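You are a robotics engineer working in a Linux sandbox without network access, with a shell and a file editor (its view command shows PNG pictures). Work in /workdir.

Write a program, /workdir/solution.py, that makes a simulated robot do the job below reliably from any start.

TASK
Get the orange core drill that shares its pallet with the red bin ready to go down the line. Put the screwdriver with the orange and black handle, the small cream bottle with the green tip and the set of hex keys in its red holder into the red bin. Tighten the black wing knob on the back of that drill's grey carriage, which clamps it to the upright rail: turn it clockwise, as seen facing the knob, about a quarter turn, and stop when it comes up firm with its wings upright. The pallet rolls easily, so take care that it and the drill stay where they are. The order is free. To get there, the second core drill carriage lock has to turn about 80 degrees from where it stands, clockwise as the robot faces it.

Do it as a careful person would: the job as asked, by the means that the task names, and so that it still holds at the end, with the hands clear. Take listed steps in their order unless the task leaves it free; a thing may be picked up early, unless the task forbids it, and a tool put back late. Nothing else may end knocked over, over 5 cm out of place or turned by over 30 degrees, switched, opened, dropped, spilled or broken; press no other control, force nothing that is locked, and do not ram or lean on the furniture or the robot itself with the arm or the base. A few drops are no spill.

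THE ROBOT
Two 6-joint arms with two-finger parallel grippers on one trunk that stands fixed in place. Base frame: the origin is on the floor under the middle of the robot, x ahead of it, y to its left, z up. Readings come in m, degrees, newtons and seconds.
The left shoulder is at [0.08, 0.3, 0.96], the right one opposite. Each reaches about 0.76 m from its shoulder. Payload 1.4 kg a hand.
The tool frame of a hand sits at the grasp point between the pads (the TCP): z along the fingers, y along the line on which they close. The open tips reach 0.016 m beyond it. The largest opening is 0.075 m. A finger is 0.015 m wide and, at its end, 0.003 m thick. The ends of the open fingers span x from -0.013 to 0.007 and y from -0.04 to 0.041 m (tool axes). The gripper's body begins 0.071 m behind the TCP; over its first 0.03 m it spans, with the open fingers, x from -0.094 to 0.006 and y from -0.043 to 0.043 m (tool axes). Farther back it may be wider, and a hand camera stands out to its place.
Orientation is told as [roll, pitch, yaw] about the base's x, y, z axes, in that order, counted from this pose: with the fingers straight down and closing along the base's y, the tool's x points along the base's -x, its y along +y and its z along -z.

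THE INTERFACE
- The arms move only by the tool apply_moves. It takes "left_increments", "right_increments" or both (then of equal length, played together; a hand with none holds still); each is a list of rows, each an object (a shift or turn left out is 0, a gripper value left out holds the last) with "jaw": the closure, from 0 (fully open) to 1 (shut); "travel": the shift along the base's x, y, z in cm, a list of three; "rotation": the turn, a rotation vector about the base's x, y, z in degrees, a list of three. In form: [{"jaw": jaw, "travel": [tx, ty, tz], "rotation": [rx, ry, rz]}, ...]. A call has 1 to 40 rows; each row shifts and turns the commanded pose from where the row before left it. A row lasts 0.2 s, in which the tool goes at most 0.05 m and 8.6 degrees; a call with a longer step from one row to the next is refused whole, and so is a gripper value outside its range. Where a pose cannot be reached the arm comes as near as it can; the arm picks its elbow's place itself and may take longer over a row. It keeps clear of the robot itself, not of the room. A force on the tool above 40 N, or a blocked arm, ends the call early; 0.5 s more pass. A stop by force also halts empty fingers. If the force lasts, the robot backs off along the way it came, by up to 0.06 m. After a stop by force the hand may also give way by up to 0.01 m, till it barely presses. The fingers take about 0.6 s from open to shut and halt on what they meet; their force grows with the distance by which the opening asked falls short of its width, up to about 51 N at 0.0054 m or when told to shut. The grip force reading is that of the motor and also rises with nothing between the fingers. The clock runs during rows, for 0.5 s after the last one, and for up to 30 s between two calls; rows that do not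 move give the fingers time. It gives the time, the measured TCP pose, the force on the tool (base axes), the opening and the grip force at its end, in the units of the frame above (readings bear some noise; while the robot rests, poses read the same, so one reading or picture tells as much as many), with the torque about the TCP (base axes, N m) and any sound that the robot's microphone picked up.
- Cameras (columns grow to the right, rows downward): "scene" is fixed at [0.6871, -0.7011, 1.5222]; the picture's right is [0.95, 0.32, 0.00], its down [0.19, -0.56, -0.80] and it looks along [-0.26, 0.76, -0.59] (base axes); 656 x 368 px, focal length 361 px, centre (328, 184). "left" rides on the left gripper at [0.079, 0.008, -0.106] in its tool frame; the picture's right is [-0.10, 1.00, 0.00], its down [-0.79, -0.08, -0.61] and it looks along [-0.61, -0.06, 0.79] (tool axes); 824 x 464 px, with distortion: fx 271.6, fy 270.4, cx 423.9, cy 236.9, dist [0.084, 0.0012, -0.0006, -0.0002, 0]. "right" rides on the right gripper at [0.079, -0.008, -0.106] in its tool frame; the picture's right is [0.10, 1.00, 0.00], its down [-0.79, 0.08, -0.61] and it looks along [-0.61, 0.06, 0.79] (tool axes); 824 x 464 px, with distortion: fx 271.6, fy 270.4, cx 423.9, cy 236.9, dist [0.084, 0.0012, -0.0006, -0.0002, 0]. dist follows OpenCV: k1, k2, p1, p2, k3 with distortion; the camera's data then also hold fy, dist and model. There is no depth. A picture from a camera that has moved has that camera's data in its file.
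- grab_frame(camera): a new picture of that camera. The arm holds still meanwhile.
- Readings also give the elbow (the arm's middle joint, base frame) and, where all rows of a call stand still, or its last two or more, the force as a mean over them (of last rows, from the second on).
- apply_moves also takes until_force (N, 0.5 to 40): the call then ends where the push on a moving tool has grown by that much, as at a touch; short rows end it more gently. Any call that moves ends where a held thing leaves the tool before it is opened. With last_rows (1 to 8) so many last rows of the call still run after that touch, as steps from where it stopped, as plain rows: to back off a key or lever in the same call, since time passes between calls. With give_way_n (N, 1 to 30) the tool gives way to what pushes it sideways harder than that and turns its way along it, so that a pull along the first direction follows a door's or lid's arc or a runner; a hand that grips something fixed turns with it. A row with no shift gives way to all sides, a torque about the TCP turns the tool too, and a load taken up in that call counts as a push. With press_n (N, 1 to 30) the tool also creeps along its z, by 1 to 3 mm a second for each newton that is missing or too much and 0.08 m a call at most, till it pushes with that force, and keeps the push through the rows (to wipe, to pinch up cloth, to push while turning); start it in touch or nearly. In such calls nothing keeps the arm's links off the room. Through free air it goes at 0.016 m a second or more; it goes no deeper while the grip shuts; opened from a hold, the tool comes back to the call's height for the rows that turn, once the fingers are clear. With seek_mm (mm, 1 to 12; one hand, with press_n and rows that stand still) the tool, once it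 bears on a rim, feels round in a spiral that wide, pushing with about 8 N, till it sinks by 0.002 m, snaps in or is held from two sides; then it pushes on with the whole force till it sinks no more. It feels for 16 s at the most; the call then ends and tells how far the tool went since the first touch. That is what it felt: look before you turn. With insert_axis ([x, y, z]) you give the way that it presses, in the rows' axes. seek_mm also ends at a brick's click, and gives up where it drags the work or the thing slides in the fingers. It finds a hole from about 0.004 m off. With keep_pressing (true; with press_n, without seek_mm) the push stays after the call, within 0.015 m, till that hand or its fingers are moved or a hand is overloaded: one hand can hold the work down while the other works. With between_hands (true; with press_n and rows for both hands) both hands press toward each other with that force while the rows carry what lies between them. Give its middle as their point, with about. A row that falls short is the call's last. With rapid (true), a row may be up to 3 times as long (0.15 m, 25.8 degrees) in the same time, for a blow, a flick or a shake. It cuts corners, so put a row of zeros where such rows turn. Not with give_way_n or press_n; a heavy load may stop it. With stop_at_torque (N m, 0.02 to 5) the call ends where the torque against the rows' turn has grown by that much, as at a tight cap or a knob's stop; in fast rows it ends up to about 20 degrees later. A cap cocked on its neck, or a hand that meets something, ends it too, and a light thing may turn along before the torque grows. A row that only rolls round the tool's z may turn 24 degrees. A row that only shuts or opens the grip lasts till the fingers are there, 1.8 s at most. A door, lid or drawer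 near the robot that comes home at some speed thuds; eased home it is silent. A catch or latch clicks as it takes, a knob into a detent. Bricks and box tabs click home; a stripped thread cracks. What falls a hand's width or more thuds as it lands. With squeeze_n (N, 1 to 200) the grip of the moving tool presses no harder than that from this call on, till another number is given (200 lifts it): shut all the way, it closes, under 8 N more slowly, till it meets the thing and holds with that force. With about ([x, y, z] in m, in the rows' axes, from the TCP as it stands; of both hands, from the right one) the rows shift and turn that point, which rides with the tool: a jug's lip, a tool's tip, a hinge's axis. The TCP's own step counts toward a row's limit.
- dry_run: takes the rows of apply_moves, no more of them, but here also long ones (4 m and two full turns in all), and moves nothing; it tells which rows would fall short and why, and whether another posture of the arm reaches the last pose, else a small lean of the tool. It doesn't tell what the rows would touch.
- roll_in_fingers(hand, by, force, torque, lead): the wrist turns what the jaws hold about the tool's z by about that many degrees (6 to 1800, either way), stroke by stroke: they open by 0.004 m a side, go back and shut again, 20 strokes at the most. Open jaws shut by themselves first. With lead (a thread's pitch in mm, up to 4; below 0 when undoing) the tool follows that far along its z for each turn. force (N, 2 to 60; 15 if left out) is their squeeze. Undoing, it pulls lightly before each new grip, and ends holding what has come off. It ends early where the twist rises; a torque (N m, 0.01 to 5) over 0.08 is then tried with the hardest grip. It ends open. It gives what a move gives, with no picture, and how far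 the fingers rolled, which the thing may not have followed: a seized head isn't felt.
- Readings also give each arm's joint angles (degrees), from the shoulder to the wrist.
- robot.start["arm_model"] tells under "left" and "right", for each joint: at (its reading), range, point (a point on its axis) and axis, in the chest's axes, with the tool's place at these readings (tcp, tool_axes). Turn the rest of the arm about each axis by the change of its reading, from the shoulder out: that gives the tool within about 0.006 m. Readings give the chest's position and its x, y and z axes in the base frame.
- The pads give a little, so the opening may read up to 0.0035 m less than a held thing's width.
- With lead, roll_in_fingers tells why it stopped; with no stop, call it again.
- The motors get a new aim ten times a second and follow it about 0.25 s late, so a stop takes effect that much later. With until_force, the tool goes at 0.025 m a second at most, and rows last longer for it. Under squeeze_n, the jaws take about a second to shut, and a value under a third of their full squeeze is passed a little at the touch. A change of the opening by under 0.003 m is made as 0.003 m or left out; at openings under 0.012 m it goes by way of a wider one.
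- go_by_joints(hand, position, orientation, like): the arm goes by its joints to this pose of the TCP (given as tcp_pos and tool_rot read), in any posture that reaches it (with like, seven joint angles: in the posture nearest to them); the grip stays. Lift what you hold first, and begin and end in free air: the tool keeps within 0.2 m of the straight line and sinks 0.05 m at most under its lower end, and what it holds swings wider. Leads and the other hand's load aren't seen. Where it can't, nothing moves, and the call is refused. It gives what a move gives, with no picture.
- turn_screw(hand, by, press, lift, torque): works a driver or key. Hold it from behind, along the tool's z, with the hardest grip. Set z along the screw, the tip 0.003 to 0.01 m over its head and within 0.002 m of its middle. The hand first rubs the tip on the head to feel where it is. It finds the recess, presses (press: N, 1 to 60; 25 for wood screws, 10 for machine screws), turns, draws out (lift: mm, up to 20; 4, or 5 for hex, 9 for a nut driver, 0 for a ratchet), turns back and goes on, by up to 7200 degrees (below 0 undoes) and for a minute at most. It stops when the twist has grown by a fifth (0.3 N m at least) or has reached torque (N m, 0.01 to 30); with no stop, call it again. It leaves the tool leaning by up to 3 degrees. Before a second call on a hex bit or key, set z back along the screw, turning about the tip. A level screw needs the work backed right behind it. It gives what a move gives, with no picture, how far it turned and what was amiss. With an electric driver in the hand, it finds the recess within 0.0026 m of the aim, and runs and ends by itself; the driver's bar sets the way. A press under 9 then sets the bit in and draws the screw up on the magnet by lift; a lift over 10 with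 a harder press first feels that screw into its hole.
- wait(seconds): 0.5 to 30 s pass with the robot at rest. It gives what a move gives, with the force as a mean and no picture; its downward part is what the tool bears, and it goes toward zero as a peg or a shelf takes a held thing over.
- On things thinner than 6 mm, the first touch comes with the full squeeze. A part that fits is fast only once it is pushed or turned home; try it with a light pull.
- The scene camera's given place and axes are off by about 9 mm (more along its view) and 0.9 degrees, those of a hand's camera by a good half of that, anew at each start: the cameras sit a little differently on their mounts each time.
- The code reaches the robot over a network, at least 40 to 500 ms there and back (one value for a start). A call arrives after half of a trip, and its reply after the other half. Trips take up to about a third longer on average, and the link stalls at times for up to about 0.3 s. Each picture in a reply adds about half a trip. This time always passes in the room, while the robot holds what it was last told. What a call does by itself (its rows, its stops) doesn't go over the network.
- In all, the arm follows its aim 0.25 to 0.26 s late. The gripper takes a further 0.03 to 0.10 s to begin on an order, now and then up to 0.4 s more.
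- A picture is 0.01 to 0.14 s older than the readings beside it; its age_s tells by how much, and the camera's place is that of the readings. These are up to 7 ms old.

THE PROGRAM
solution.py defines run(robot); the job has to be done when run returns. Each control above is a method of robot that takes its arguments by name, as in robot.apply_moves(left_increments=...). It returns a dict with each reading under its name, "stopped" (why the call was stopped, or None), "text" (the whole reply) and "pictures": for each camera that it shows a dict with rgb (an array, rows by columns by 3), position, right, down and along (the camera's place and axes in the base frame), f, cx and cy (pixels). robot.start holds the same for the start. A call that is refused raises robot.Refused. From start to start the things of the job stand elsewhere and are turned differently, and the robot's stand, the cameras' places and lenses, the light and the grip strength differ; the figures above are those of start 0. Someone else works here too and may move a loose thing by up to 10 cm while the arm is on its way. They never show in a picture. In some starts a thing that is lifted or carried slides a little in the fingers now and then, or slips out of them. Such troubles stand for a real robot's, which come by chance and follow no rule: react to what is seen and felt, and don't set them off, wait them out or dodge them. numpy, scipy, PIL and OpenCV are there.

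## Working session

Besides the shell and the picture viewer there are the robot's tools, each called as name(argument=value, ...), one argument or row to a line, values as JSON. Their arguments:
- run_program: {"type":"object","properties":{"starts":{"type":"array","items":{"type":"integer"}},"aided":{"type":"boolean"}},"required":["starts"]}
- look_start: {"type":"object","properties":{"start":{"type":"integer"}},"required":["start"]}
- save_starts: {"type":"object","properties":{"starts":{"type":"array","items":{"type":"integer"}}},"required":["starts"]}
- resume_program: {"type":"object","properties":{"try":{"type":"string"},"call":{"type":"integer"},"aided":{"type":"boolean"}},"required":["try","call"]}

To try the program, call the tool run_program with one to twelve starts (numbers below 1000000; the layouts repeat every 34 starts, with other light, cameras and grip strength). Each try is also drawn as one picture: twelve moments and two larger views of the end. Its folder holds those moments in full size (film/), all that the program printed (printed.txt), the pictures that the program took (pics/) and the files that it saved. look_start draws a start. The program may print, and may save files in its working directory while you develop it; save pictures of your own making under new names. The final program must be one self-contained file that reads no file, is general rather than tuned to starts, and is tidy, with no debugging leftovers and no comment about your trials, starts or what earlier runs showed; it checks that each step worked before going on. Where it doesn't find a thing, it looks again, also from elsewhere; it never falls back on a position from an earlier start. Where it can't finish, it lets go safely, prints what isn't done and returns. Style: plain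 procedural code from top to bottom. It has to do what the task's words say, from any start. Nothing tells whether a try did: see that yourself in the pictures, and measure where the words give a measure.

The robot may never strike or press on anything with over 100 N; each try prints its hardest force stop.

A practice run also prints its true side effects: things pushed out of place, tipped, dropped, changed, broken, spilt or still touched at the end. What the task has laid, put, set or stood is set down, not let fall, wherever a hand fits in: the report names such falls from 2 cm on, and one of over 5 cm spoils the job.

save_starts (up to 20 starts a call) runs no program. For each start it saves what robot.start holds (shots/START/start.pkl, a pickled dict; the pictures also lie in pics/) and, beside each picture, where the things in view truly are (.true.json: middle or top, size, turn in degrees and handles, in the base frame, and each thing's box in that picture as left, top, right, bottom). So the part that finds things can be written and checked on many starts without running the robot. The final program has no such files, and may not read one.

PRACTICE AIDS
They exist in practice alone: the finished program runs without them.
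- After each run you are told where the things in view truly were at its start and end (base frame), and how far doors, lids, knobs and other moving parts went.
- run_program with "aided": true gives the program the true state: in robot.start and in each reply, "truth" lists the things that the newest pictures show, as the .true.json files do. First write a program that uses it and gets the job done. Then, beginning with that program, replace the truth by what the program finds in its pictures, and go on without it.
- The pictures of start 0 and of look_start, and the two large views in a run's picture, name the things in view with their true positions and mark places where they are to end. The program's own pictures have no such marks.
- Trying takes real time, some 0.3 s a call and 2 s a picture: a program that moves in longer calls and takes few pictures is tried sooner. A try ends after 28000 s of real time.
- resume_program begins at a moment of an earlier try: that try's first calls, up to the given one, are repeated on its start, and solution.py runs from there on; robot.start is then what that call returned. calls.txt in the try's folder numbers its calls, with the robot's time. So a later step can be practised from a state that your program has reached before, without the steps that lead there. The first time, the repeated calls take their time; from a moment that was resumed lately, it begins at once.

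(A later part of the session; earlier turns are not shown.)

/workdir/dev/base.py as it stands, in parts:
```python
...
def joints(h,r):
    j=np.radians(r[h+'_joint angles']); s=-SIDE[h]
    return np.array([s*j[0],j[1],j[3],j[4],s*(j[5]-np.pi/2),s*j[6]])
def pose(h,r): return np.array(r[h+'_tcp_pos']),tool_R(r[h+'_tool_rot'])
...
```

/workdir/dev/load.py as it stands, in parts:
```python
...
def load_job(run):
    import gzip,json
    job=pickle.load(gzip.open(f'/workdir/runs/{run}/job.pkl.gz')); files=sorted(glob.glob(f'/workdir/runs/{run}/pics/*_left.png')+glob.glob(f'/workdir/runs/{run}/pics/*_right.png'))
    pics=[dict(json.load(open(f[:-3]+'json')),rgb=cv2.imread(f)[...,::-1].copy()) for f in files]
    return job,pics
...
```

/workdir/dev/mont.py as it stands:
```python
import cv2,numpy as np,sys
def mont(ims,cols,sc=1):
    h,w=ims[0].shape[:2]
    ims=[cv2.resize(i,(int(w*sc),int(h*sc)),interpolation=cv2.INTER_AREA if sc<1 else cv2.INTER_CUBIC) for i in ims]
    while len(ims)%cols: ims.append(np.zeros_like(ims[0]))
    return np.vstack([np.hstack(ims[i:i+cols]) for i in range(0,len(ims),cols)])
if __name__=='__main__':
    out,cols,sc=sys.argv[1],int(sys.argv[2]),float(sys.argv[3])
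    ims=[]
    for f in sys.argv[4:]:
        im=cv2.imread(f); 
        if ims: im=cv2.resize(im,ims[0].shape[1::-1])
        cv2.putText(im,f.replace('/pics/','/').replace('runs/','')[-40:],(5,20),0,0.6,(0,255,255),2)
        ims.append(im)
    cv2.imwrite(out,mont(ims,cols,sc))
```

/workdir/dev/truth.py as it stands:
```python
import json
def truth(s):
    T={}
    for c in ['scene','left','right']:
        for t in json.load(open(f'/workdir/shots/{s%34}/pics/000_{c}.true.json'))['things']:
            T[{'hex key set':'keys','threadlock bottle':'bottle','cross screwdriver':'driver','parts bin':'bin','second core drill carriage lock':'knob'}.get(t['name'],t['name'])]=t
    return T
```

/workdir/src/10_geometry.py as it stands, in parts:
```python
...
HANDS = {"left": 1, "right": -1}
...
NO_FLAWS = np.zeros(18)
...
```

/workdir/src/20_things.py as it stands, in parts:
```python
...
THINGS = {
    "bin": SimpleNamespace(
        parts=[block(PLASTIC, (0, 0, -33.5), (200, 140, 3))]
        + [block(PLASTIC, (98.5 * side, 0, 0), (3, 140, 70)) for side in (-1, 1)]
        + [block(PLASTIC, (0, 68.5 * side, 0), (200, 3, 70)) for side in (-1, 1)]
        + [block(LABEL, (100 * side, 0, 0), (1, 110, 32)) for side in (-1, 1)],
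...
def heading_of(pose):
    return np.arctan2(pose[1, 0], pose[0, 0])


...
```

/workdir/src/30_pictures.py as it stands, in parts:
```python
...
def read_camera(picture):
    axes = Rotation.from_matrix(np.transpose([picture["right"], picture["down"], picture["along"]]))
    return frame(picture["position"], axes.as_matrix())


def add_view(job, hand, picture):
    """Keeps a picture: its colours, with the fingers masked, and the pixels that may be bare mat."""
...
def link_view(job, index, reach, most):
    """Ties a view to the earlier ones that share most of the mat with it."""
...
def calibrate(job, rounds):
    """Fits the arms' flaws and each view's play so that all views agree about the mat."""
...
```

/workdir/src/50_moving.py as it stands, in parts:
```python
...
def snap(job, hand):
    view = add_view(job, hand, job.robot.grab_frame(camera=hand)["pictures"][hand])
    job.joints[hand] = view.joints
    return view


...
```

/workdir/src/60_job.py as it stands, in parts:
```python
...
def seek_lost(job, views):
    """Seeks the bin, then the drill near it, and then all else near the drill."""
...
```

```bash
cd /workdir && cat src/50_moving.py; cat dev/build.sh; cat dev/load.py; cat dev/hook* ; ls dev
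```

```text
# ---------------------------------------------------------------- moving and looking

# How far each joint stays behind its aim by friction, and the torque that turns it by a radian.
FRICTION = np.array([0.28, 0.85, 0.4, 0.25, 0.35, 0.33]) * DEG
JOINT_STIFFNESS = np.array([80, 80, 80, 10, 10, 10])


class Setback(Exception):
    """A step didn't work; the job goes on from a fresh look."""


def read_tool(reply, hand):
    axes = Rotation.from_euler("xyz", reply[hand + "_tool_rot"], degrees=True).as_matrix()
    return frame(reply[hand + "_tcp_pos"], axes * [-1, 1, -1])


def note_readings(job, reply):
    for hand in HANDS:
        job.joints[hand] = joints_for(hand, NO_FLAWS, read_tool(reply, hand))
        job.opening[hand] = reply[hand + "_grip_width"]
    job.readings = reply
    if job.held:
        job.pose[job.held] = tool_now(job, job.holder) @ job.grip


def is_off_aim(job, hand):
    """Whether an arm is farther from its aim than friction and sag explain."""
    return apart(*tool_pose(hand, NO_FLAWS, np.array([job.joints[hand], job.aim[hand] + job.sag[hand]]))) > 0.03


def send(job, hand, rows, **options):
    """Runs rows on one arm; why they were stopped, or None."""
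    try:
        reply = job.robot.apply_moves(**{hand + "_increments": rows}, **options)
    except job.robot.Refused as refusal:
        raise Setback(f"a move was refused: {refusal}") from refusal
    note_readings(job, reply)
    if reply["stopped"]:
        job.aim[hand], job.sag[hand] = job.joints[hand], np.zeros(6)
    if reply["stopped"] or "out of reach" in reply["text"] or is_off_aim(job, hand):
        job.unsure.add(hand)
    return reply["stopped"]


def reset_aim(job, hand):
    """Makes an arm's present pose its aim, from which rows count; a stop leaves that aim unknown."""
    job.unsure.discard(hand)
    with suppress(job.robot.Refused):
        reply = job.robot.go_by_joints(
            hand=hand, position=list(job.readings[hand + "_tcp_pos"]),
            orientation=list(job.readings[hand + "_tool_rot"]), like=list(job.readings[hand + "_joint angles"]))
        job.aim[hand], job.sag[hand] = joints_for(hand, NO_FLAWS, read_tool(job.readings, hand)), np.zeros(6)
        note_readings(job, reply)


def rows_along(hand, aims, pace):
    """Even rows along a line of joint aims, and the aim at the end of each."""
    dense = np.vstack([np.linspace(a, b, 12, endpoint=False) for a, b in zip(aims, aims[1:])] + [aims[-1]])
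    tools = tool_pose(hand, NO_FLAWS, dense)
    steps = difference(tools[1:], tools[:-1])
    lengths = np.maximum(norm(steps[:, :3], axis=1) / 0.042, norm(steps[:, 3:], axis=1) / (7.5 * DEG))
    along = np.r_[0, np.cumsum(lengths + 1e-9)]
    marks = np.linspace(0, along[-1], int(along[-1] / pace) + 2)
    ends = np.transpose([np.interp(marks, along, joint) for joint in dense.T])
    tools = tool_pose(hand, NO_FLAWS, ends)
    return [{"travel": (100 * step[:3]).tolist(), "rotation": (step[3:] / DEG).tolist()}
            for step in difference(tools[1:], tools[:-1])], ends[1:]


def sag(job, hand, joints):
    """How far the weight of what a hand carries turns each joint."""
    if hand != job.holder:
        return np.zeros(6)
    heights = body_of(job.held, tool_pose(hand, NO_FLAWS, joints + 0.001 * np.eye(7, 6, -1)) @ job.grip)[:, 2]
    return THINGS[job.held].weight * (heights[0] - heights[1:]) / 0.001 / JOINT_STIFFNESS


def drive(job, hand, path, pace=1.0, friction=FRICTION, **options):
    """Leads an arm through joint waypoints, making up for friction and sag; why it was stopped, or None."""
    aims, last = [job.aim[hand]], job.joints[hand]
    lead = job.aim[hand] + job.sag[hand] - last
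    for joints in path:
        lead = np.where(np.abs(joints - last) > 0.08 * DEG, friction * np.sign(joints - last), lead)
        job.sag[hand] = sag(job, hand, joints)
        aims += [last + lead - sag(job, hand, last), joints + lead - job.sag[hand]]
        last = joints
    rows, ends = rows_along(hand, aims, pace)
    for first in range(0, len(rows), 39):
        job.aim[hand] = ends[first:first + 39][-1]
        stopped = send(job, hand, rows[first:first + 39] + [{}], **options)
        if stopped:
            return stopped
    return None


def has_slipped(job):
    return bool(job.held) and job.opening[job.holder] < 0.015


def move(job, hand, path, pace=1.0, friction=FRICTION):
    """Drives an arm, and gives the step up if it is stopped or loses what it holds."""
    stopped = drive(job, hand, path, pace, friction)
    if has_slipped(job):
        raise Setback(f"the {job.held} slipped out")
    if stopped:
        raise Setback(f"the {hand} arm was stopped")


def line_to(job, hand, tool):
    """Joint waypoints that take the tool straight to a pose, as far as the joints allow."""
    start = tool_now(job, hand)
    step = difference(tool, start)
    shares = np.linspace(0, 1, int(norm(step[:3]) / 0.02 + norm(step[3:]) / 0.15) + 2)[1:]
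    path = joints_for(hand, job.flaws[hand], nudged(start, np.outer(shares, step)), 17 * DEG)
    return np.clip(path, LOWEST - 2 * DEG, HIGHEST + DEG)


def glide(job, hand, tool, pace=0.4, corrections=0):
    """Moves the tool straight to a pose, and then makes up for what it falls short."""
    job.way_out.setdefault(hand, tool_now(job, hand)[:3, 3])
    path = line_to(job, hand, tool)
    move(job, hand, path, pace)
    for _ in range(corrections):
        if apart(tool_pose(hand, job.flaws[hand], path[-1]), tool_now(job, hand)) < 0.0022:
            break
        lead = (job.aim[hand] + job.sag[hand] - job.joints[hand]) * np.sign(path[-1] - job.joints[hand])
        move(job, hand, path[-1:], pace, np.clip(lead, 0.8 * FRICTION, 1.8 * FRICTION))


def way_clearance(job, hand, joints, boxes):
    """How near the arm and what it holds come to the solids."""
    room = arm_clearance(job, hand, joints, job.opening[hand], boxes)
    if hand == job.holder:
        load = placed(tool_pose(hand, job.flaws[hand], joints) @ job.grip, OUTLINE[job.held])
        room = np.minimum(room, np.minimum(distance(load, boxes), load[..., 2] - MAT_Z).min(-1))
    return room


def travel(job, hand, goal):
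    """Takes an arm to these joints by the shortest of some ways that keep well clear of everything."""
    job.way_out.pop(hand, None)
    if hand in job.unsure:
        reset_aim(job, hand)
    start, boxes = job.joints[hand], obstacles(job, hand) + [WHERE_THINGS_MAY_BE] * bool(job.lost - {"knob"})
    if np.abs(goal - start).max() < 1.5 * DEG:
        return
    ends = way_clearance(job, hand, np.array([start, goal]), boxes)
    bends = np.array([start + (goal - start) * share for share in (1 / 3, 2 / 3)])
    best, spread = None, np.array([15, 15, 15, 15, 12, 20]) * DEG
    for count in (1, 120, 120, 120, 120):
        detours = rng.normal(size=(count, 2, 6)) * 0.7 + rng.normal(size=(count, 1, 6)) * 0.7
        detours *= spread * rng.random((count, 1, 1)) * (np.arange(count) > 0)[:, None, None]
        vias = np.clip(bends + detours, LOWEST + 3 * DEG, HIGHEST - 3 * DEG)
        corners = np.concatenate([np.tile(start, (count, 1, 1)), vias, np.tile(goal, (count, 1, 1))], 1)
        joints = np.linspace(corners[:, :-1], corners[:, 1:], 10, axis=2)
        lengths = norm(np.diff(corners, axis=1) * [1, 1, 1, 0.6, 0.5, 0.3], axis=2)
        room = way_clearance(job, hand, joints, boxes)
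        costs = (lengths * (1 + np.mean((np.maximum(0.04 - room, 0) / 0.01)**2, 2))).sum(1)
        costs += 1e3 * np.maximum(min(0.015, ends.min() - 0.001) - room.min((1, 2)), 0)
        best = costs.argmin()
        bends = vias[best]
        if room[best].min() > 0.04:
            break
    if room[best].min() < min(0.004, ends.min() - 0.004):
        raise Setback(f"the {hand} arm has no clear way")
    move(job, hand, [*bends, goal], 0.8 if job.held else 1.0)
    if is_off_aim(job, hand):
        raise Setback(f"the {hand} arm fell short")


def park(job, hand):
    travel(job, hand, mirrored(hand, PARKED))


def set_opening(job, hand, opening, squeeze=200):
    if opening == 0 or abs(opening - job.opening[hand]) > 0.003:
        send(job, hand, [{"jaw": float(np.clip(1 - opening / FULL_OPENING, 0, 1))}], squeeze_n=squeeze)


def snap(job, hand):
    view = add_view(job, hand, job.robot.grab_frame(camera=hand)["pictures"][hand])
    job.joints[hand] = view.joints
    return view


def look(job, hand):
    """Takes a picture, and brings the calibration and all loose things up to date with it."""
    view = snap(job, hand)
    link_view(job, len(job.views) - 1, 8, 6)
    calibrate(job, 2)
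    if job.held:
        job.pose[job.held] = tool_now(job, job.holder) @ job.grip
        follow(job, job.held, view)
        job.grip = inv(tool_now(job, job.holder)) @ job.pose[job.held]
    contents = {name: inv(job.pose["bin"]) @ job.pose[name] for name in TO_PUT_AWAY if in_bin(job, name)}
    for name in ("bin", *TO_PUT_AWAY[::-1]):
        if name in contents:
            job.pose[name] = job.pose["bin"] @ contents[name]
        if name not in job.lost and name != job.held:
            follow(job, name, view)
    return view
#!/bin/bash
cd /workdir; python - "$@" <<'P'
import glob,sys
s='\n\n\n'.join(open(f).read().strip('\n') for f in sorted(glob.glob('src/*.py')))+'\n'
if sys.argv[1:]: s+=''.join(open(f'dev/{a}.py').read() for a in sys.argv[1:])
open('solution.py','w').write(s); compile(s,'s','exec'); print(len(s.split('\n')),'lines')
P
import sys,time,glob,pickle,os; sys.path.insert(0,'/workdir/dev')
for f in sorted(glob.glob('/workdir/src/*.py')): exec(compile(open(f).read(),f,'exec'))
from truth import truth
from mont import mont
np.set_printoptions(precision=2,suppress=True,linewidth=170)
def true_poses(s):
    T=truth(s); P={}
    for n,k in (('bin','bin'),('bottle','bottle'),('hex keys','keys'),('screwdriver','driver')):
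        t=T[k]; R=about(Z,(t['yaw']+90*(n=='bin'))*DEG); P[n]=frame(t['centre'],R@STANDING if n=='bottle' else R)
    k=T['knob']['centre']; P['drill']=frame([k[0],k[1],MAT_Z],about(Z,0.02)); return P
def perr(n,p,t):
    a=np.degrees(np.arctan2(p[1,0],p[0,0])-np.arctan2(t[1,0],t[0,0])); m=180 if n=='bin' else 360
    return f"{n[:4]} {(p[:3,3]-t[:3,3])[0]*1000:.0f},{(p[:3,3]-t[:3,3])[1]*1000:.0f},"+(f"{(a+m/2)%m-m/2:.1f}" if n!='bottle' else f'up{p[2,0]:.1f}')
def overlay(job,view,rgb):
    im=cv2.cvtColor(rgb,cv2.COLOR_RGB2BGR); eye=view.camera[:3,3]; ways=np.float32(view.camera[:3,:3])@ray_grid(view.lens,view.shape); D=np.full(ways.shape[1],np.inf); L=np.zeros(len(D),int)
    for k,(n,p) in enumerate(job.pose.items()):
        if n in job.lost: continue
        d,pt=cast([q for q in THINGS[n].parts if q.paint>CLUTTER],p,eye,ways); L=np.where(d<D,pt.astype(int)+20*k,L); D=np.minimum(d,D)
    L=np.where(view.colours==UNSEEN,-1,L).reshape(232,412); e=np.zeros(L.shape,bool); e[:-1]|=L[:-1]!=L[1:]; e[:,:-1]|=L[:,:-1]!=L[:,1:]
    r,c=np.nonzero(e); im[2*r+1,2*c+1]=im[2*r,2*c+1]=im[2*r+1,2*c]=(255,255,0)
    return im
def load_job(run):
    import gzip,json
    job=pickle.load(gzip.open(f'/workdir/runs/{run}/job.pkl.gz')); files=sorted(glob.glob(f'/workdir/runs/{run}/pics/*_left.png')+glob.glob(f'/workdir/runs/{run}/pics/*_right.png'))
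    pics=[dict(json.load(open(f[:-3]+'json')),rgb=cv2.imread(f)[...,::-1].copy()) for f in files]
    return job,pics
def load_run(run):
    """job with views rebuilt from the run's pictures, and their rgbs"""
    job,pics=load_job(run); old=job.views; job.views=[]; job.mat_colour=dict.fromkeys(HANDS,np.full(3,0.2)); job.doubts=Counter(); rgbs=[]; op=dict(job.opening)
    for i,v in enumerate(old):
        p=dict(v.meta,rgb=cv2.imread(f'/workdir/runs/{run}/raw{i:03d}.png')[...,::-1].copy()) if hasattr(v,'meta') else min(pics,key=lambda p:norm(np.array(p['position'])-v.read)); job.opening[v.hand]=v.opening; job.calibrated=v.calibrated
        w=add_view(job,v.hand,p); w.camera=v.camera; w.play=v.play; w.links=v.links; w.opening=v.opening; w.real=norm(np.array(p['position'])-v.read)<2e-4; rgbs.append(p['rgb'])
    job.opening=op; return job,rgbs
def restore(job,sn):
    job.pose=dict(sn['pose']); job.lost=set(sn['lost']); job.held=sn['held']; job.holder=sn['holder']; job.joints=dict(sn['joints']); job.flaws=dict(sn['flaws']); v=job.views[sn['view']]; v.camera=sn['camera']; return v


# ================================================================ DEV HOOK
import pickle, time, traceback, copy
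_L = open('log.txt', 'w'); _T0 = time.time(); _TR = {}; _J = [None]; _RGB = []; _NOW = [0]
np.set_printoptions(precision=1, suppress=True, linewidth=200)
_NAMES = {'hex key set': 'hex keys', 'threadlock bottle': 'bottle', 'cross screwdriver': 'screwdriver', 'parts bin': 'bin', 'second core drill carriage lock': 'knob'}
def _log(*a): print(f'[{_NOW[0]:5.0f}]', *a, file=_L, flush=True)
class _Robot:
    def __init__(s, r): s.r = r; s.start = r.start; s.Refused = r.Refused; s.n = 0; s._truth(r.start)
    def _truth(s, rep):
        _NOW[0] = rep.get('time_s', _NOW[0]) or _NOW[0]
        for t in rep.get('truth') or []:
            n = _NAMES.get(t['name'])
            if n:
                old = _TR.get(n); _TR[n] = t
                if old and n != getattr(_J[0], 'held', None) and (norm(np.subtract(old['centre'], t['centre'])) > 0.0025 or abs(old.get('now', 0) - t.get('now', 0)) > 0.5):
                    _log('   TRUTH moved', n, np.subtract(t['centre'], old['centre']) * 1000, 'tilt', t.get('tilt'), t.get('now', ''))
    def __getattr__(s, k):
        def f(**kw):
            rep = getattr(s.r, k)(**kw); s.n += 1; s._truth(rep); s.last = rep
            if rep.get('stopped'): _log('   STOPPED', rep['stopped'])
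            snd = [l for l in rep.get('text', '').split('\n') if 'sound' in l.lower() or 'heard' in l.lower()]
            if snd: _log('   ', snd)
            if k == 'grab_frame': _RGB.append(next(iter(rep['pictures'].values()))['rgb'])
            return rep
        return f
def _err(job, n):
    p = job.pose.get(n)
    if p is None or n in job.lost: return f'{n[:4]} LOST'
    yaw = np.degrees(np.arctan2(p[1, 0], p[0, 0])); t = _TR.get(n)
    if n == 'knob': yaw = np.degrees(np.arctan2(p[2, 1], p[1, 1]))
    if t is None: return f'{n[:4]} @{p[0,3]*1e3:.0f},{p[1,3]*1e3:.0f},{p[2,3]*1e3:.0f} {yaw:.0f}'
    e = (p[:3, 3] - t['centre']) * 1000
    a = yaw - (t['now'] - 90) if n == 'knob' else (yaw - t['yaw'] - 90 * (n == 'bin') + 90) % 180 - 90
    return f'{n[:4]} {e[0]:.0f},{e[1]:.0f},{e[2]:.0f}' + (f' {a:.1f}' if abs(p[2, 0]) < .7 else '')
def _overlay(job,view,rgb):
    im=cv2.cvtColor(rgb,cv2.COLOR_RGB2BGR); eye=view.camera[:3,3]; ways=np.float32(view.camera[:3,:3])@ray_grid(view.lens,view.shape); D=np.full(ways.shape[1],np.inf); L=np.zeros(len(D),int)
    for k,(n,p) in enumerate(job.pose.items()):
        if n in job.lost: continue
        d,pt=cast([q for q in THINGS[n].parts if q.paint>CLUTTER],p,eye,ways); L=np.where(d<D,pt.astype(int)+20*k,L); D=np.minimum(d,D)
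    L=np.where(view.colours==UNSEEN,-1,L).reshape(232,412); e=np.zeros(L.shape,bool); e[:-1]|=L[:-1]!=L[1:]; e[:,:-1]|=L[:,:-1]!=L[:,1:]
    r,c=np.nonzero(e); im[2*r+1,2*c+1]=im[2*r,2*c+1]=im[2*r+1,2*c]=(255,255,0)
    return im
def _wrap(name, after=None, before=None):
    f = globals()[name]
    def g(*a, **k):
        if before: before(*a, **k)
        r = f(*a, **k)
        if after: after(r, *a, **k)
        return r
    globals()[name] = g
def _state(job): return ' | '.join(_err(job, n) for n in THINGS if n != 'drill')
def _after_look(view, job, hand, *a):
    i = len(job.views) - 1
    _log(f'look {i} {hand} links {len(view.links)} play {np.abs(view.play).max():.1f}:', _state(job), f'grip {job.grip[:3,3]*1000}' if job.held else '')
    cv2.imwrite(f'look{i:03d}.jpg', _overlay(job, view, _RGB[-1]), [1, 88])
def _after_survey(r, job):
    _log('survey', [len(v.links) for v in job.views], _state(job), 'drill yaw', np.degrees(job.pose['drill'][1, 0]).round(1) if 'drill' in job.pose else None)
    for h in HANDS: _log('  fit', h, job.fit[h])
    cv2.imwrite('survey.jpg', np.vstack([np.hstack([_overlay(job, job.views[i + 2], _RGB[i]) for i in row]) for row in ((1, 4), (5, 8), (11, 12))]), [1, 85])
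def _after_plan(p, job, *a):
    if p is None: return _log('PLAN none')
    tool = p.spot @ inv(p.grip)
    _log(f'PLAN call {job.robot.n} {p.name} {p.hand} bin={p.goal.into_bin} cost {p.cost:.1f} tilt {np.degrees(np.arctan2(-tool[2,0],-tool[2,2])):.0f} open {p.opening*1000:.0f} spot', p.spot[:3, 3] * 1000, f'drop {(p.spot[2,3]+extent(p.name,p.goal.rest)[0][2]-MAT_Z-.003*p.goal.into_bin)*1000:.0f}')
def _after_glide(r, job, hand, tool, *a, **k):
    e = difference(tool_now(job, hand), tool); _log('  glide', hand, tool[:3, 3] * 1000, 'err', e[:3] * 1000, f'{np.degrees(norm(e[3:])):.1f}', 'F', job.robot.last.get(hand + '_ft_force'), f'w {job.opening[hand]*1000:.1f}')
_wrap('begin', lambda job, *a: _J.__setitem__(0, job)); _wrap('look', _after_look); _wrap('survey', _after_survey)
_wrap('plan_next', _after_plan); _wrap('refit_spot', lambda r, job, p, g: _after_plan(p, job)); _wrap('glide', _after_glide)
_wrap('set_opening', lambda r, job, hand, o, *a: _log(f'  jaw {hand} {o*1000:.0f} -> {job.opening[hand]*1000:.1f}'))
_wrap('search', lambda r, job, n, views, *a: _log('  search', n, len(views), r) if job.calibrated and (r or len(views) > 1 or n not in job.lost) else None)
_wrap('recover', before=lambda job, s: _log('SETBACK call', job.robot.n, s))
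_SN = []; _DR = []
def _snapshot(job, name, view):
    _SN.append(dict(name=name, view=len(job.views) - 1, camera=view.camera.copy(), pose=copy.deepcopy(job.pose), lost=set(job.lost), held=job.held, holder=job.holder, joints=dict(job.joints), flaws=dict(job.flaws), truth=copy.deepcopy(_TR)))
def _snap_after(r, job, name, view): _SN[-1]['after'] = None if name in job.lost else job.pose[name].copy()
_wrap('follow', _snap_after, _snapshot)
_wrap('add_view', lambda v, job, hand, p: (setattr(v, 'opening', job.opening[hand]), setattr(v, 'read', p['position']), setattr(v, 'calibrated', job.calibrated), setattr(v, 'meta', {k: x for k, x in p.items() if k != 'rgb'}), cv2.imwrite(f'raw{len(job.views)-1:03d}.png', np.uint8(p['rgb'])[..., ::-1])))
_send = send
def send(job, hand, rows, **o):
    before = job.joints[hand]; aim = job.aim[hand]; r = _send(job, hand, rows, **o)
    _DR.append(dict(t=_NOW[0], hand=hand, before=before, aim=aim, joints=job.joints[hand], sag=job.sag[hand], held=job.held if job.holder == hand else None, grip=job.grip, rows=rows, stopped=r, F=job.robot.last.get(hand + '_ft_force'), M=job.robot.last.get(hand + '_torque'), text=job.robot.last['text']))
    return r
_wrap('look_at_knob', lambda r, job, hand: _log('  knob', _err(job, 'knob'), 'true', _TR.get('knob', {}).get('now')))
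_run = run
def run(robot):
    try:
        _run(_Robot(robot))
    except Exception:
        _log(traceback.format_exc()); print(traceback.format_exc()[-200:])
    job = _J[0]; _log('END', _state(job), f'real {time.time()-_T0:.0f} cpu {time.process_time():.0f} views {len(job.views)}')
    job.robot = job.plan = None; job.snapshots = _SN; job.drives = _DR
    for v in job.views: v.texture = v.bare = v.shade = v.ways = v.colours = None
    import gzip; pickle.dump(job, gzip.open('job.pkl.gz', 'wb', 1))
base.py
bench.py
bench2.py
bias.py
bstat.py
bstat2.py
bstat3.py
build.sh
cache
cam.py
cases.py
cls.py
cls2.py
design.py
desync.py
drill.py
drill2.py
drill3.py
e1.py
e2.py
e3.py
endcheck.py
errfit.py
find.py
ftest.py
ftsum.py
held.py
hook.py
kcache.py
kexp.py
kin.py
kn.py
knob1.py
knob2.py
kshow.py
ktest.py
l1.py
lay.py
load.py
load_old.py
lost.py
mkcache.py
mkcases.py
mkheld.py
mont.py
mosaic.py
near.py
p_clip.py
plantest.py
r8.py
refind.py
reg.py
replay.py
resync.py
sagfit.py
sub.py
sum.py
t.py
t2.py
t3.py
t4.py
t5.py
t6.py
t7.py
t7_old.py
truth.py
v1.py
v2.py
v3.py
v4.py
v5.py
v6.py
v7.py
v8.py
```

```bash
cd /workdir && ls runs/027_start2036 runs/027_start2036/pics | head -120; cat runs/027_start2036/printed.txt; wc runs/027_start2036/calls.txt; tail -70 runs/027_start2036/calls.txt | cut -c1-200
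```

```text
runs/027_start2036:
calls.txt
film
film.png
pics
printed.txt
solution.py

runs/027_start2036/pics:
000_left.json
000_left.png
000_right.json
000_right.png
000_scene.json
000_scene.png
006_left.json
006_left.png
008_left.json
008_left.png
011_left.json
011_left.png
014_left.json
014_left.png
016_left.json
016_left.png
019_left.json
019_left.png
021_left.json
021_left.png
027_right.json
027_right.png
029_right.json
029_right.png
032_right.json
032_right.png
035_right.json
035_right.png
037_right.json
037_right.png
040_right.json
040_right.png
042_right.json
042_right.png
047_right.json
047_right.png
052_right.json
052_right.png
069_right.json
069_right.png
073_right.json
073_right.png
075_right.json
075_right.png
083_right.json
083_right.png
094_right.json
094_right.png
098_right.json
098_right.png
100_right.json
100_right.png
109_right.json
109_right.png
117_right.json
117_right.png
120_right.json
120_right.png
122_right.json
122_right.png
131_right.json
131_right.png
142_right.json
142_right.png
148_left.json
148_left.png
150_left.json
150_left.png
158_left.json
158_left.png
159_left.json
159_left.png
160_left.json
160_left.png
162_left.json
162_left.png
163_left.json
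163_left.png
164_left.json
164_left.png
165_left.json
165_left.png
Trying again: no spot for the bottle was found.
Trying again: no spot for the bottle was found.
Trying again: no spot for the bottle was found.
Trying again: no spot for the bottle was found.
Trying again: no spot for the bottle was found.
Trying again: no spot for the bottle was found.
Trying again: no spot for the bottle was found.
Not done: putting the bottle into the bin.
 140  560 3181 runs/027_start2036/calls.txt
71 178.5 s apply_moves
72 180.2 s apply_moves
73 181.9 s apply_moves
74 182.2 s grab_frame
75 190.4 s apply_moves
76 193.6 s apply_moves
77 193.9 s grab_frame
78 198.0 s apply_moves
79 198.3 s grab_frame
80 202.1 s apply_moves
81 203.4 s apply_moves
82 204.7 s apply_moves
83 206.9 s apply_moves
84 209.2 s apply_moves
85 215.8 s apply_moves
86 216.2 s grab_frame
87 220.6 s apply_moves
88 223.2 s apply_moves
89 224.5 s apply_moves
90 225.8 s apply_moves
91 227.5 s apply_moves
92 229.3 s apply_moves
93 229.7 s grab_frame
94 233.7 s apply_moves
95 235.4 s apply_moves
96 235.8 s grab_frame
97 239.2 s apply_moves
98 239.7 s grab_frame
99 242.6 s apply_moves
100 243.9 s apply_moves
101 245.2 s apply_moves
102 247.6 s apply_moves
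103 249.8 s apply_moves
104 256.3 s apply_moves
105 256.8 s grab_frame
106 260.2 s apply_moves
107 261.6 s apply_moves
108 262.9 s apply_moves
109 265.8 s apply_moves
110 267.2 s apply_moves
111 268.5 s apply_moves
112 270.5 s apply_moves
113 272.7 s apply_moves
114 274.3 s apply_moves
115 274.7 s grab_frame
116 279.9 s go_by_joints
117 284.7 s apply_moves
118 286.2 s apply_moves
119 291.9 s apply_moves
120 292.3 s grab_frame
121 296.2 s apply_moves
122 296.6 s grab_frame
123 299.6 s apply_moves
124 300.8 s apply_moves
125 302.3 s apply_moves
126 305.0 s apply_moves
127 307.1 s apply_moves
128 314.0 s apply_moves
129 314.4 s grab_frame
130 316.7 s grab_frame
131 319.4 s grab_frame
132 322.0 s grab_frame
133 325.4 s grab_frame
134 329.8 s grab_frame
135 332.1 s grab_frame
136 339.5 s apply_moves
137 340.8 s apply_moves
138 343.1 s apply_moves
139 344.2 s go_by_joints
140 349.9 s apply_moves
```

```bash
cd /workdir && cat runs/028_start2036/log.txt | cut -c1-220 | tail -90; cat dev/replay.py | head -60
```

```text
[   70] survey [0, 0, 1, 1, 1, 1, 5, 6, 6, 6, 6, 5, 6, 8, 8, 7] bin -18,-3,0 -0.1 | knob -19,-3,-1 0.0 | bott -19,-3,0 | hex  -18,-4,0 -0.8 | scre -21,-4,1 2.2 drill yaw -0.5
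[   70]   fit left [-0.3  0.6  0.2  1.3 -0.1 -0.8  0.4 -0.9  0.4 -0.1 -1.1  0.  -0.4 -0.2  0.5  0.2 -1.2 -0. ]
[   70]   fit right [-0.   0.4  1.1  1.7  0.4 -0.8  2.   0.4 -0.8 -0.1 -1.  -0.3  0.4  0.2  0.2 -0.2 -1.2  0. ]
[   99]   jaw right 36 -> 35.9
[  105] look 16 right links 6 play 0.4: bin -18,-2,0 -0.2 | knob -19,-3,-1 0.0 | bott -19,-3,0 | hex  -18,-4,0 -0.8 | scre -21,-4,1 2.2 
[  105]   knob knob -19,-3,-2 2.3 true 90.0
[  111]   glide right [ 643.8  -98.7 1092.4] err [-0.2  0.8 -1.7] 0.4 F [-0.7, -0.5, -2.5] w 35.9
[  111] look 17 right links 6 play 0.8: bin -18,-2,0 -0.2 | knob -19,-3,-2 2.3 | bott -19,-3,0 | hex  -18,-4,0 -0.8 | scre -21,-4,1 2.2 
[  111]   knob knob -19,-3,-1 3.4 true 90.0
[  114]   glide right [ 678.8  -99.1 1092.5] err [-0.3 -1.1 -0.1] 0.2 F [-7.3, -2.7, -0.9] w 35.9
[  116]   jaw right 0 -> 9.6
[  119]    TRUTH moved knob [0. 0. 0.] tilt None 110.9
[  122]    TRUTH moved knob [0. 0. 0.] tilt None 135.5
[  125]    TRUTH moved knob [0. 0. 0.] tilt None 160.7
[  127]    TRUTH moved knob [0. 0. 0.] tilt None 164.1
[  128]    TRUTH moved knob [0. 0. 0.] tilt None 168.6
[  130]    TRUTH moved knob [0. 0. 0.] tilt None 172.2
[  131]    TRUTH moved knob [0. 0. 0.] tilt None 175.9
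[  133]    TRUTH moved knob [0. 0. 0.] tilt None 180.0
[  136]   jaw right 36 -> 35.9
[  138]   glide right [ 618.8  -92.6 1089.5] err [-0.9  0.9 -1.3] 0.4 F [5.3, 1.7, 0.7] w 35.9
[  138] look 18 right links 0 play 0.0: bin -18,-3,0 -0.2 | knob -19,-3,-0 0.0 | bott -19,-4,0 | hex  -18,-5,0 -0.8 | scre -21,-5,1 2.2 
[  138]   knob knob -20,-3,1 -1.7 true 180.0
[  138] PLAN call 53 screwdriver right bin=True cost 5.9 tilt 10 open 58 spot [497.5  46.3 740.3] drop 1
[  142]   jaw right 58 -> 57.7
[  147] look 19 right links 5 play 0.4: bin -20,-4,0 0.2 | knob -20,-3,1 -1.7 | bott -20,-5,0 | hex  -17,-6,0 -1.0 | scre -20,-5,1 2.1 
[  152]   glide right [ 501.3 -319.2  779.9] err [-1.9 -0.9 -1.4] 0.3 F [0.7, -0.4, 1.9] w 57.7
[  152] look 20 right links 4 play 0.4: bin -19,-4,0 0.4 | knob -20,-3,1 -1.7 | bott -19,-6,0 | hex  -17,-7,0 -1.1 | scre -21,-4,1 0.9 
[  158]   glide right [ 500.  -318.2  739.9] err [ 0.4  0.6 -0.5] 0.2 F [3.1, 0.5, -2.3] w 57.7
[  160]   jaw right 0 -> 31.5
[  162]   glide right [ 500.4 -317.8  829.6] err [-2.3  0.4 -1.2] 0.2 F [-4.7, 0.0, -2.8] w 31.5
[  168] look 21 right links 6 play 1.0: bin -16,-1,0 -0.5 | knob -20,-3,1 -1.7 | bott -17,-3,0 | hex  -17,-4,0 -2.0 | scre -19,0,-1 1.3 grip [-36.7  -0.   11.5]
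[  168] PLAN call 64 screwdriver right bin=True cost 4.0 tilt 2 open 58 spot [498.8  48.  742.8] drop 4
[  176]   glide right [469.   71.  825.6] err [-0.3 -0.7 -0.6] 0.1 F [-6.3, -3.6, -0.8] w 31.5
[  180]   glide right [469.   71.  750.6] err [1.3 0.5 1.6] 0.4 F [-3.9, -1.9, 1.2] w 31.5
[  183]    TRUTH moved screwdriver [ 3.  4. -6.] tilt 0 
[  183]   jaw right 44 -> 44.5
[  184]   glide right [467.4  65.8 779.8] err [ 1.1 -0.1  1.2] 0.2 F [5.1, 3.5, -0.5] w 44.5
[  186]   glide right [468.5  65.8 841. ] err [-0.  -0.5  0.6] 0.3 F [0.1, 0.5, -1.7] w 44.5
[  186] look 22 right links 5 play 1.1: bin -16,-1,0 -0.3 | knob -20,-3,1 -1.7 | bott -18,-4,0 | hex  -17,-3,0 -2.0 | scre -19,-2,-2 -0.2 
[  186] PLAN call 74 bottle left bin=False cost 2.4 tilt 53 open 73 spot [667.6 172.5 784. ] drop 2
[  198]   jaw left 73 -> 72.3
[  204] look 23 left links 6 play 0.8: bin -15,-1,0 -0.6 | knob -20,-3,1 -1.7 | bott -17,-4,0 | hex  -16,-3,0 -1.6 | scre -18,-3,-2 -0.6 
[  208]   glide left [483.7 -96.5 811.3] err [ 1.7  1.5 -0.2] 0.4 F [0.3, -1.5, 1.6] w 72.3
[  208] look 24 left links 6 play 0.8: bin -15,-2,0 -0.3 | knob -20,-3,1 -1.7 | bott -17,-4,0 | hex  -17,-3,0 -1.3 | scre -18,-4,-2 -0.3 
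[  215]   glide left [484.1 -97.2 771.3] err [-0.6  0.3 -1.6] 0.2 F [0.6, -1.2, -1.5] w 72.3
[  218]   jaw left 0 -> 37.2
[  220]   glide left [484.5 -97.7 860.5] err [ 0.6 -0.6 -2.8] 0.3 F [-0.4, 0.6, -3.4] w 37.2
[  224] look 25 left links 6 play 0.7: bin -17,-2,0 0.2 | knob -20,-3,1 -1.7 | bott -17,-3,1 | hex  -17,-3,0 -1.3 | scre -20,-4,-2 0.3 grip [-12.5  -0.   -7.5]
[  224] PLAN call 87 bottle left bin=False cost 1.5 tilt 53 open 73 spot [667.6 172.5 784. ] drop 2
[  228]   glide left [666.  172.8 844.5] err [-0.7 -0.3 -1.2] 0.4 F [0.7, 0.1, 1.9] w 37.2
[  232]   glide left [666.  172.8 769.5] err [ 0.2 -0.3 -0.3] 0.1 F [-6.3, 1.8, 2.5] w 37.2
[  234]   jaw left 50 -> 50.2
[  236]   glide left [666.8 172.9 798.3] err [ 0.8 -0.   0.6] 0.2 F [0.7, -0.4, -2.2] w 50.2
[  238]   glide left [667.6 172.8 858.9] err [ 0.1  0.2 -0.4] 0.2 F [-1.3, 0.0, -2.1] w 50.2
[  238] look 26 left links 6 play 1.0: bin -18,-3,0 0.3 | knob -20,-3,1 -1.7 | bott -17,-1,0 | hex  -17,-3,0 -1.3 | scre -21,-4,-2 0.3 
[  238] PLAN call 95 hex keys right bin=True cost 11.2 tilt 38 open 51 spot [536.5  42.9 749.2] drop 12
[  252]   jaw right 51 -> 51.5
[  256] look 27 right links 6 play 0.7: bin -17,-3,0 1.1 | knob -20,-3,1 -1.7 | bott -16,-1,0 | hex  -16,-3,0 -1.5 | scre -20,-5,-2 1.2 
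[  261]   glide right [591.6 -81.9 780.8] err [-2.4 -0.1 -1.8] 0.5 F [-1.4, -0.6, 2.4] w 51.5
[  261] look 28 right links 6 play 0.6: bin -18,-3,0 1.4 | knob -20,-3,1 -1.7 | bott -16,-2,0 | hex  -16,-3,0 -1.4 | scre -21,-5,-2 1.5 
[  266]   glide right [591.6 -79.9 740.9] err [ 1.2 -1.3 -0.2] 0.2 F [4.6, 2.5, -2.0] w 51.5
[  268]   jaw right 0 -> 36.4
[  270]   glide right [593.5 -80.2 831.1] err [ 0.6 -0.9 -2.5] 0.3 F [-0.8, 0.0, -4.9] w 36.1
[  276] look 29 right links 5 play 1.0: bin -16,1,0 0.1 | knob -20,-3,1 -1.7 | bott -16,-2,0 | hex  -16,-2,2 1.7 | scre -20,-1,-2 -1.2 grip [13.4 -0.  -4.7]
[  276] PLAN call 107 hex keys right bin=True cost 3.8 tilt 39 open 51 spot [540.4  45.8 748.8] drop 12
[  280]   glide right [548.8  56.3 828.5] err [ 1.2 -0.   0.6] 0.3 F [2.2, 1.9, 0.4] w 36.1
[  284]   glide right [548.8  56.3 753.5] err [1.7 1.3 3.2] 0.6 F [-1.4, -1.0, 0.1] w 35.9
[  286]    TRUTH moved hex keys [ 2.  1. -4.] tilt 9 
[  286]   jaw right 49 -> 48.9
[  288]   glide right [549.   56.3 781.9] err [-0.4 -1.3 -2.1] 0.4 F [9.2, 5.9, -4.7] w 48.9
[  290]   glide right [548.6  55.  839.8] err [-0.1 -0.8 -1.7] 0.2 F [-0.3, -0.5, -2.5] w 48.9
[  290] look 30 right links 4 play 1.0: bin -14,2,0 0.0 | knob -20,-3,1 -1.7 | bott -14,-2,0 | hex  -13,-1,-7 0.2 | scre -18,1,-3 -1.0 
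[  290] PLAN call 115 bottle left bin=True cost 1.7 tilt 53 open 72 spot [455.9  32.  787. ] drop 2
[  300]   jaw left 72 -> 72.0
[  304] look 31 left links 6 play 0.9: bin -17,2,0 0.3 | knob -20,-3,1 -1.7 | bott -17,-2,0 | hex  -17,-2,-7 0.5 | scre -22,0,-3 -0.7 
[  308]   glide left [663.9 172.6 811.7] err [-0.9 -0.7 -0.3] 0.2 F [-1.9, 0.6, 2.1] w 72.0
[  308] look 32 left links 4 play 0.5: bin -20,0,0 0.6 | knob -20,-3,1 -1.7 | bott -19,-2,0 | hex  -20,-3,-7 0.8 | scre -25,-1,-3 -0.4 
[  311]   glide left [662.6 173.  771.7] err [-0.7 -0.3 -0.4] 0.1 F [-0.3, 0.9, 2.8] w 72.0
[  314]   jaw left 0 -> 36.9
[  316]   glide left [661.2 173.4 859.1] err [-0.7 -0.1 -1.8] 0.2 F [-0.4, -0.7, -3.4] w 36.9
[  322] look 33 left links 0 play 0.0: bin -18,-2,0 0.4 | knob -20,-3,1 -1.7 | bott -16,-0,2 | hex  -17,-6,-7 0.6 | scre -22,-4,-3 -0.7 grip [-14.    0.   -6.3]
[  322] PLAN call 126 bottle left bin=True cost 0.8 tilt 53 open 72 spot [452.3  28.5 787. ] drop 2
[  328]   glide left [453.4  31.7 847. ] err [-1.2 -0.8 -0.3] 0.2 F [0.9, 1.1, -2.9] w 36.9
[  332]   glide left [453.4  31.7 772. ] err [ 0.5 -1.3  1.3] 0.3 F [1.7, -0.8, 2.9] w 36.9
[  334]   jaw left 50 -> 49.9
[  336]   glide left [453.4  30.5 802.1] err [1.8 0.2 0.5] 0.3 F [0.8, 0.1, -1.5] w 49.9
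[  338]   glide left [455.2  30.7 862.6] err [ 0.2 -0.6 -1.1] 0.1 F [-1.5, 0.7, -1.9] w 49.9
[  338] look 34 left links 0 play 0.0: bin -17,-2,0 0.5 | knob -20,-3,1 -1.7 | bott -14,-0,-1 | hex  -16,-6,-7 0.7 | scre -22,-4,-3 -0.5 
[  345] END bin -17,-2,0 0.5 | knob -20,-3,1 -1.7 | bott -14,-0,-1 | hex  -16,-6,-7 0.7 | scre -22,-4,-3 -0.5 real 1136 cpu 88 views 35
# replay all follow() calls of given runs with the current code
from load import *
names=sys.argv[1].split(',')
for run in sys.argv[2:]:
    job,rgbs=load_run(run)
    for sn in job.snapshots:
        n=sn['name']; kind='held' if n==sn['held'] else n
        if kind not in names: continue
        v=restore(job,sn); job.doubts=Counter(); p0=job.pose[n].copy()
        near=[narrowed(glimpse(job,v,n),n,p0,0.025,2500)]; j0=judge(near,n,p0)
        follow(job,n,v); p=job.pose[n]; j=judge(near,n,p); t=sn['truth'].get(n)
        e0=(p0[:3,3]-t['centre'])*1000; e=(p[:3,3]-t['centre'])*1000
        ea=(sn['after'][:3,3]-t['centre'])*1000 if sn.get('after') is not None else None
        ang=f"wing {np.degrees(np.arctan2(p0[2,1],p0[1,1])):.0f}->{np.degrees(np.arctan2(p[2,1],p[1,1])):.0f} true {t['now']-90:.0f}" if n=='knob' else ''
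        if kind=='bin' and n not in job.lost and sn.get('after') is not None: continue
        print(run,sn['view'],n,'LOST' if n in job.lost else 'same' if np.allclose(p,p0) else 'upd ',f'area {j0.area:.0f} agr {j0.agreement:.2f}->{j.agreement:.2f} tell {j.telling}',e0.round(),e.round(),None if ea is None else ea.round(),ang,flush=True)
```

```bash
cd /workdir && cat runs/027_start2036/pics/158_left.json; echo; cd dev && python mont.py /tmp/m2036.png 2 0.9 ../runs/027_start2036/pics/{142_right,148_left,150_left,158_left}.png && echo ok
```

```text
{"position": [0.5287, 0.1529, 0.8737], "right": [0.89, -0.4312, 0.1484], "down": [-0.1479, 0.0347, 0.9884], "along": [-0.4313, -0.9016, -0.033], "f": 271.6, "cx": 423.9, "cy": 236.9, "fy": 270.4, "dist": [0.084, 0.0012, -0.0006, -0.0002, 0], "model": "radial", "age_s": 0.107}
ok
```

View /tmp/m2036.png

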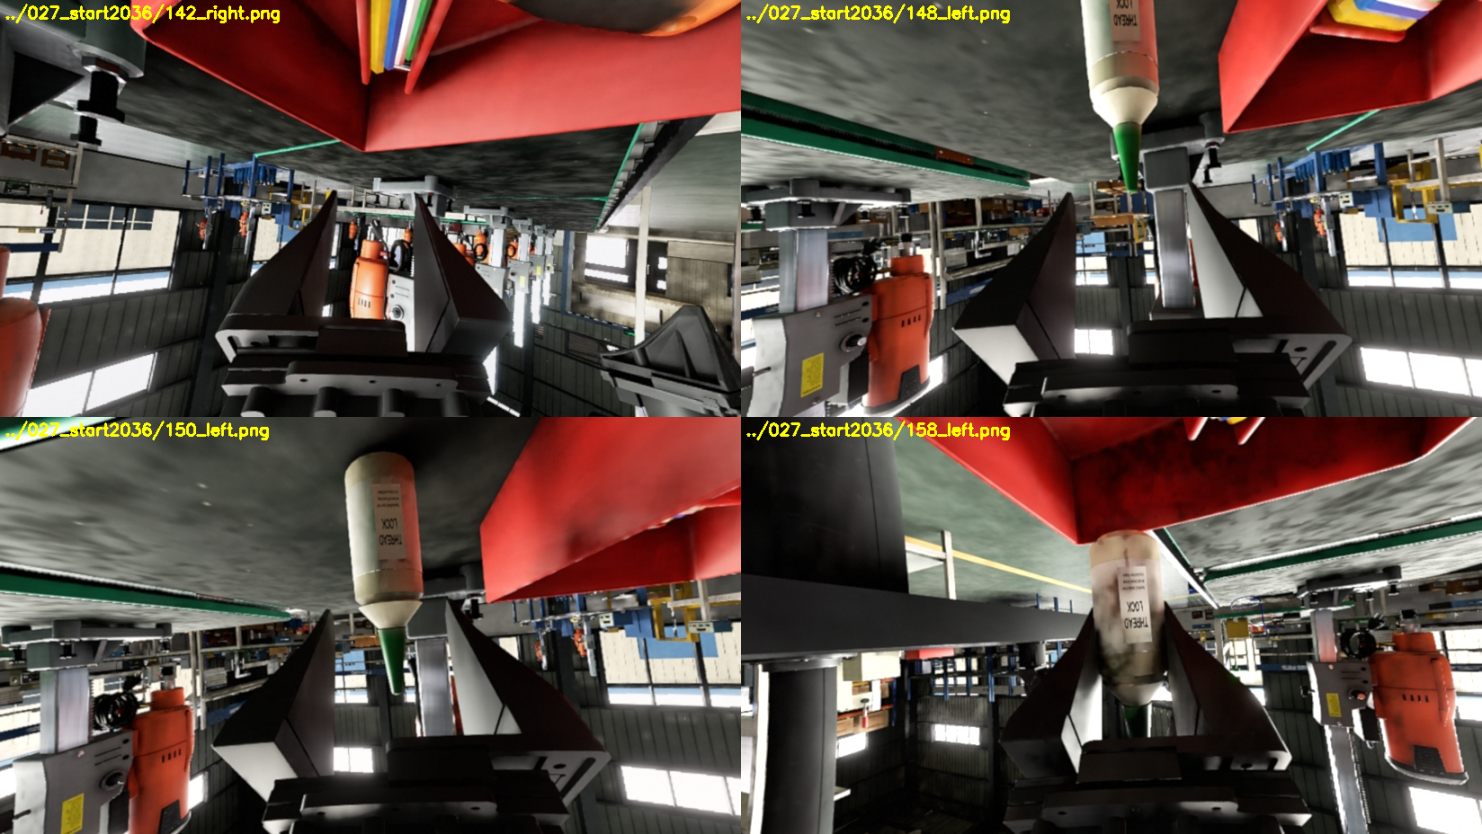

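```bash
cd /workdir/dev && cat > rp2036.py <<'E'
from load import *
import json
run='/workdir/runs/027_start2036/pics/'
def pic(n):
    f=glob.glob(run+f'{n:03d}_[lr]*.png')[0] if not isinstance(n,str) else run+n+'.png'
    return ('left' if 'left' in f else 'right'),dict(json.load(open(f[:-3]+'json')),rgb=cv2.imread(f)[...,::-1].copy())
j0,_=load_job('028_start2036')
job=SimpleNamespace(robot=None,joints={},opening={'left':.075,'right':.075},unsure=set(),way_out={},mount=j0.mount,fit={},flaws={},calibrated=False,views=[],mat_colour=dict.fromkeys(HANDS,np.full(3,.2)),pose={},lost=set(THINGS),doubts=Counter(),relays=Counter(),held=None,holder=None,grip=None,plan=None)
cur=[None]
job.robot=SimpleNamespace(grab_frame=lambda camera:{'pictures':{camera:cur[0]}})
for h in HANDS:
    job.fit[h]=job.flaws[h]=NO_FLAWS; v=add_view(job,h,pic('000_'+h)[1]); job.joints[h]=v.joints
job.opening={'left':0.,'right':0.}
for n in (6,8,11,14,16,19,21,27,29,32,35,37,40,42):
    h,cur[0]=pic(n); snap(job,h)
for reach in (20,5):
    for i in range(len(job.views)): link_view(job,i,reach,8)
    calibrate(job,5)
job.calibrated=True; seek_lost(job,job.views)
for n,p in job.pose.items(): print(n,p[:3,3]*1000,np.degrees(heading_of(p)))
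job.robot=None
pickle.dump(job,open('/tmp/job2036.pkl','wb'))
fs=[]
for n in (73,75,83,94,98,100,109,117,120,122,131,142,148,150,158):
    h,p=pic(n); t=read_camera(p)@inv(job.mount[h]); print(n,h,t[:3,3]*1000,t[:3,2])
E
OMP_NUM_THREADS=1 python rp2036.py; python mont.py /tmp/m2036b.png 3 0.6 ../runs/027_start2036/pics/{073,075,083,094,098,100,109,117,120,122,131,142}_right.png
```

```text
bin [498.77  47.12 755.  ] -5.61058093207651
drill [683.31 -95.27 720.  ] 1.2198543609485473
knob [ 683.31  -95.27 1093.32] 1.2188018186524328
bottle [483.93 -96.88 782.5 ] 65.88061289320439
hex keys [578.25 -78.55 734.  ] -5.02262534629926
screwdriver [ 525.9  -289.59  735.8 ] 51.327579414076
73 right [ 511.53 -327.04  830.99] [ 0.19  0.17 -0.97]
75 right [ 511.46 -327.24  781.16] [ 0.19  0.17 -0.97]
83 right [472.23  90.2  854.18] [ 0.25  0.22 -0.94]
94 right [471.33  86.35 855.37] [ 0.29  0.22 -0.93]
98 right [578.78 -73.76 840.39] [ 0.44  0.09 -0.89]
100 right [577.35 -69.93 788.95] [ 0.43  0.09 -0.9 ]
109 right [ 517.38 -376.74  840.74] [ 0.41  0.14 -0.9 ]
117 right [ 522.71 -373.32  838.26] [ 0.43  0.11 -0.89]
120 right [ 549.53 -365.53  840.68] [ 0.69  0.2  -0.69]
122 right [ 550.47 -368.02  788.42] [ 0.69  0.2  -0.69]
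131 right [550.75  67.69 857.66] [ 0.49  0.55 -0.68]
142 right [556.32  72.82 865.27] [ 0.56  0.6  -0.58]
148 left [ 491.24 -103.93  868.55] [ 0.77 -0.18 -0.61]
150 left [ 491.54 -102.73  820.98] [ 0.77 -0.18 -0.61]
158 left [471.26  33.39 868.12] [-0.25 -0.73 -0.63]
```

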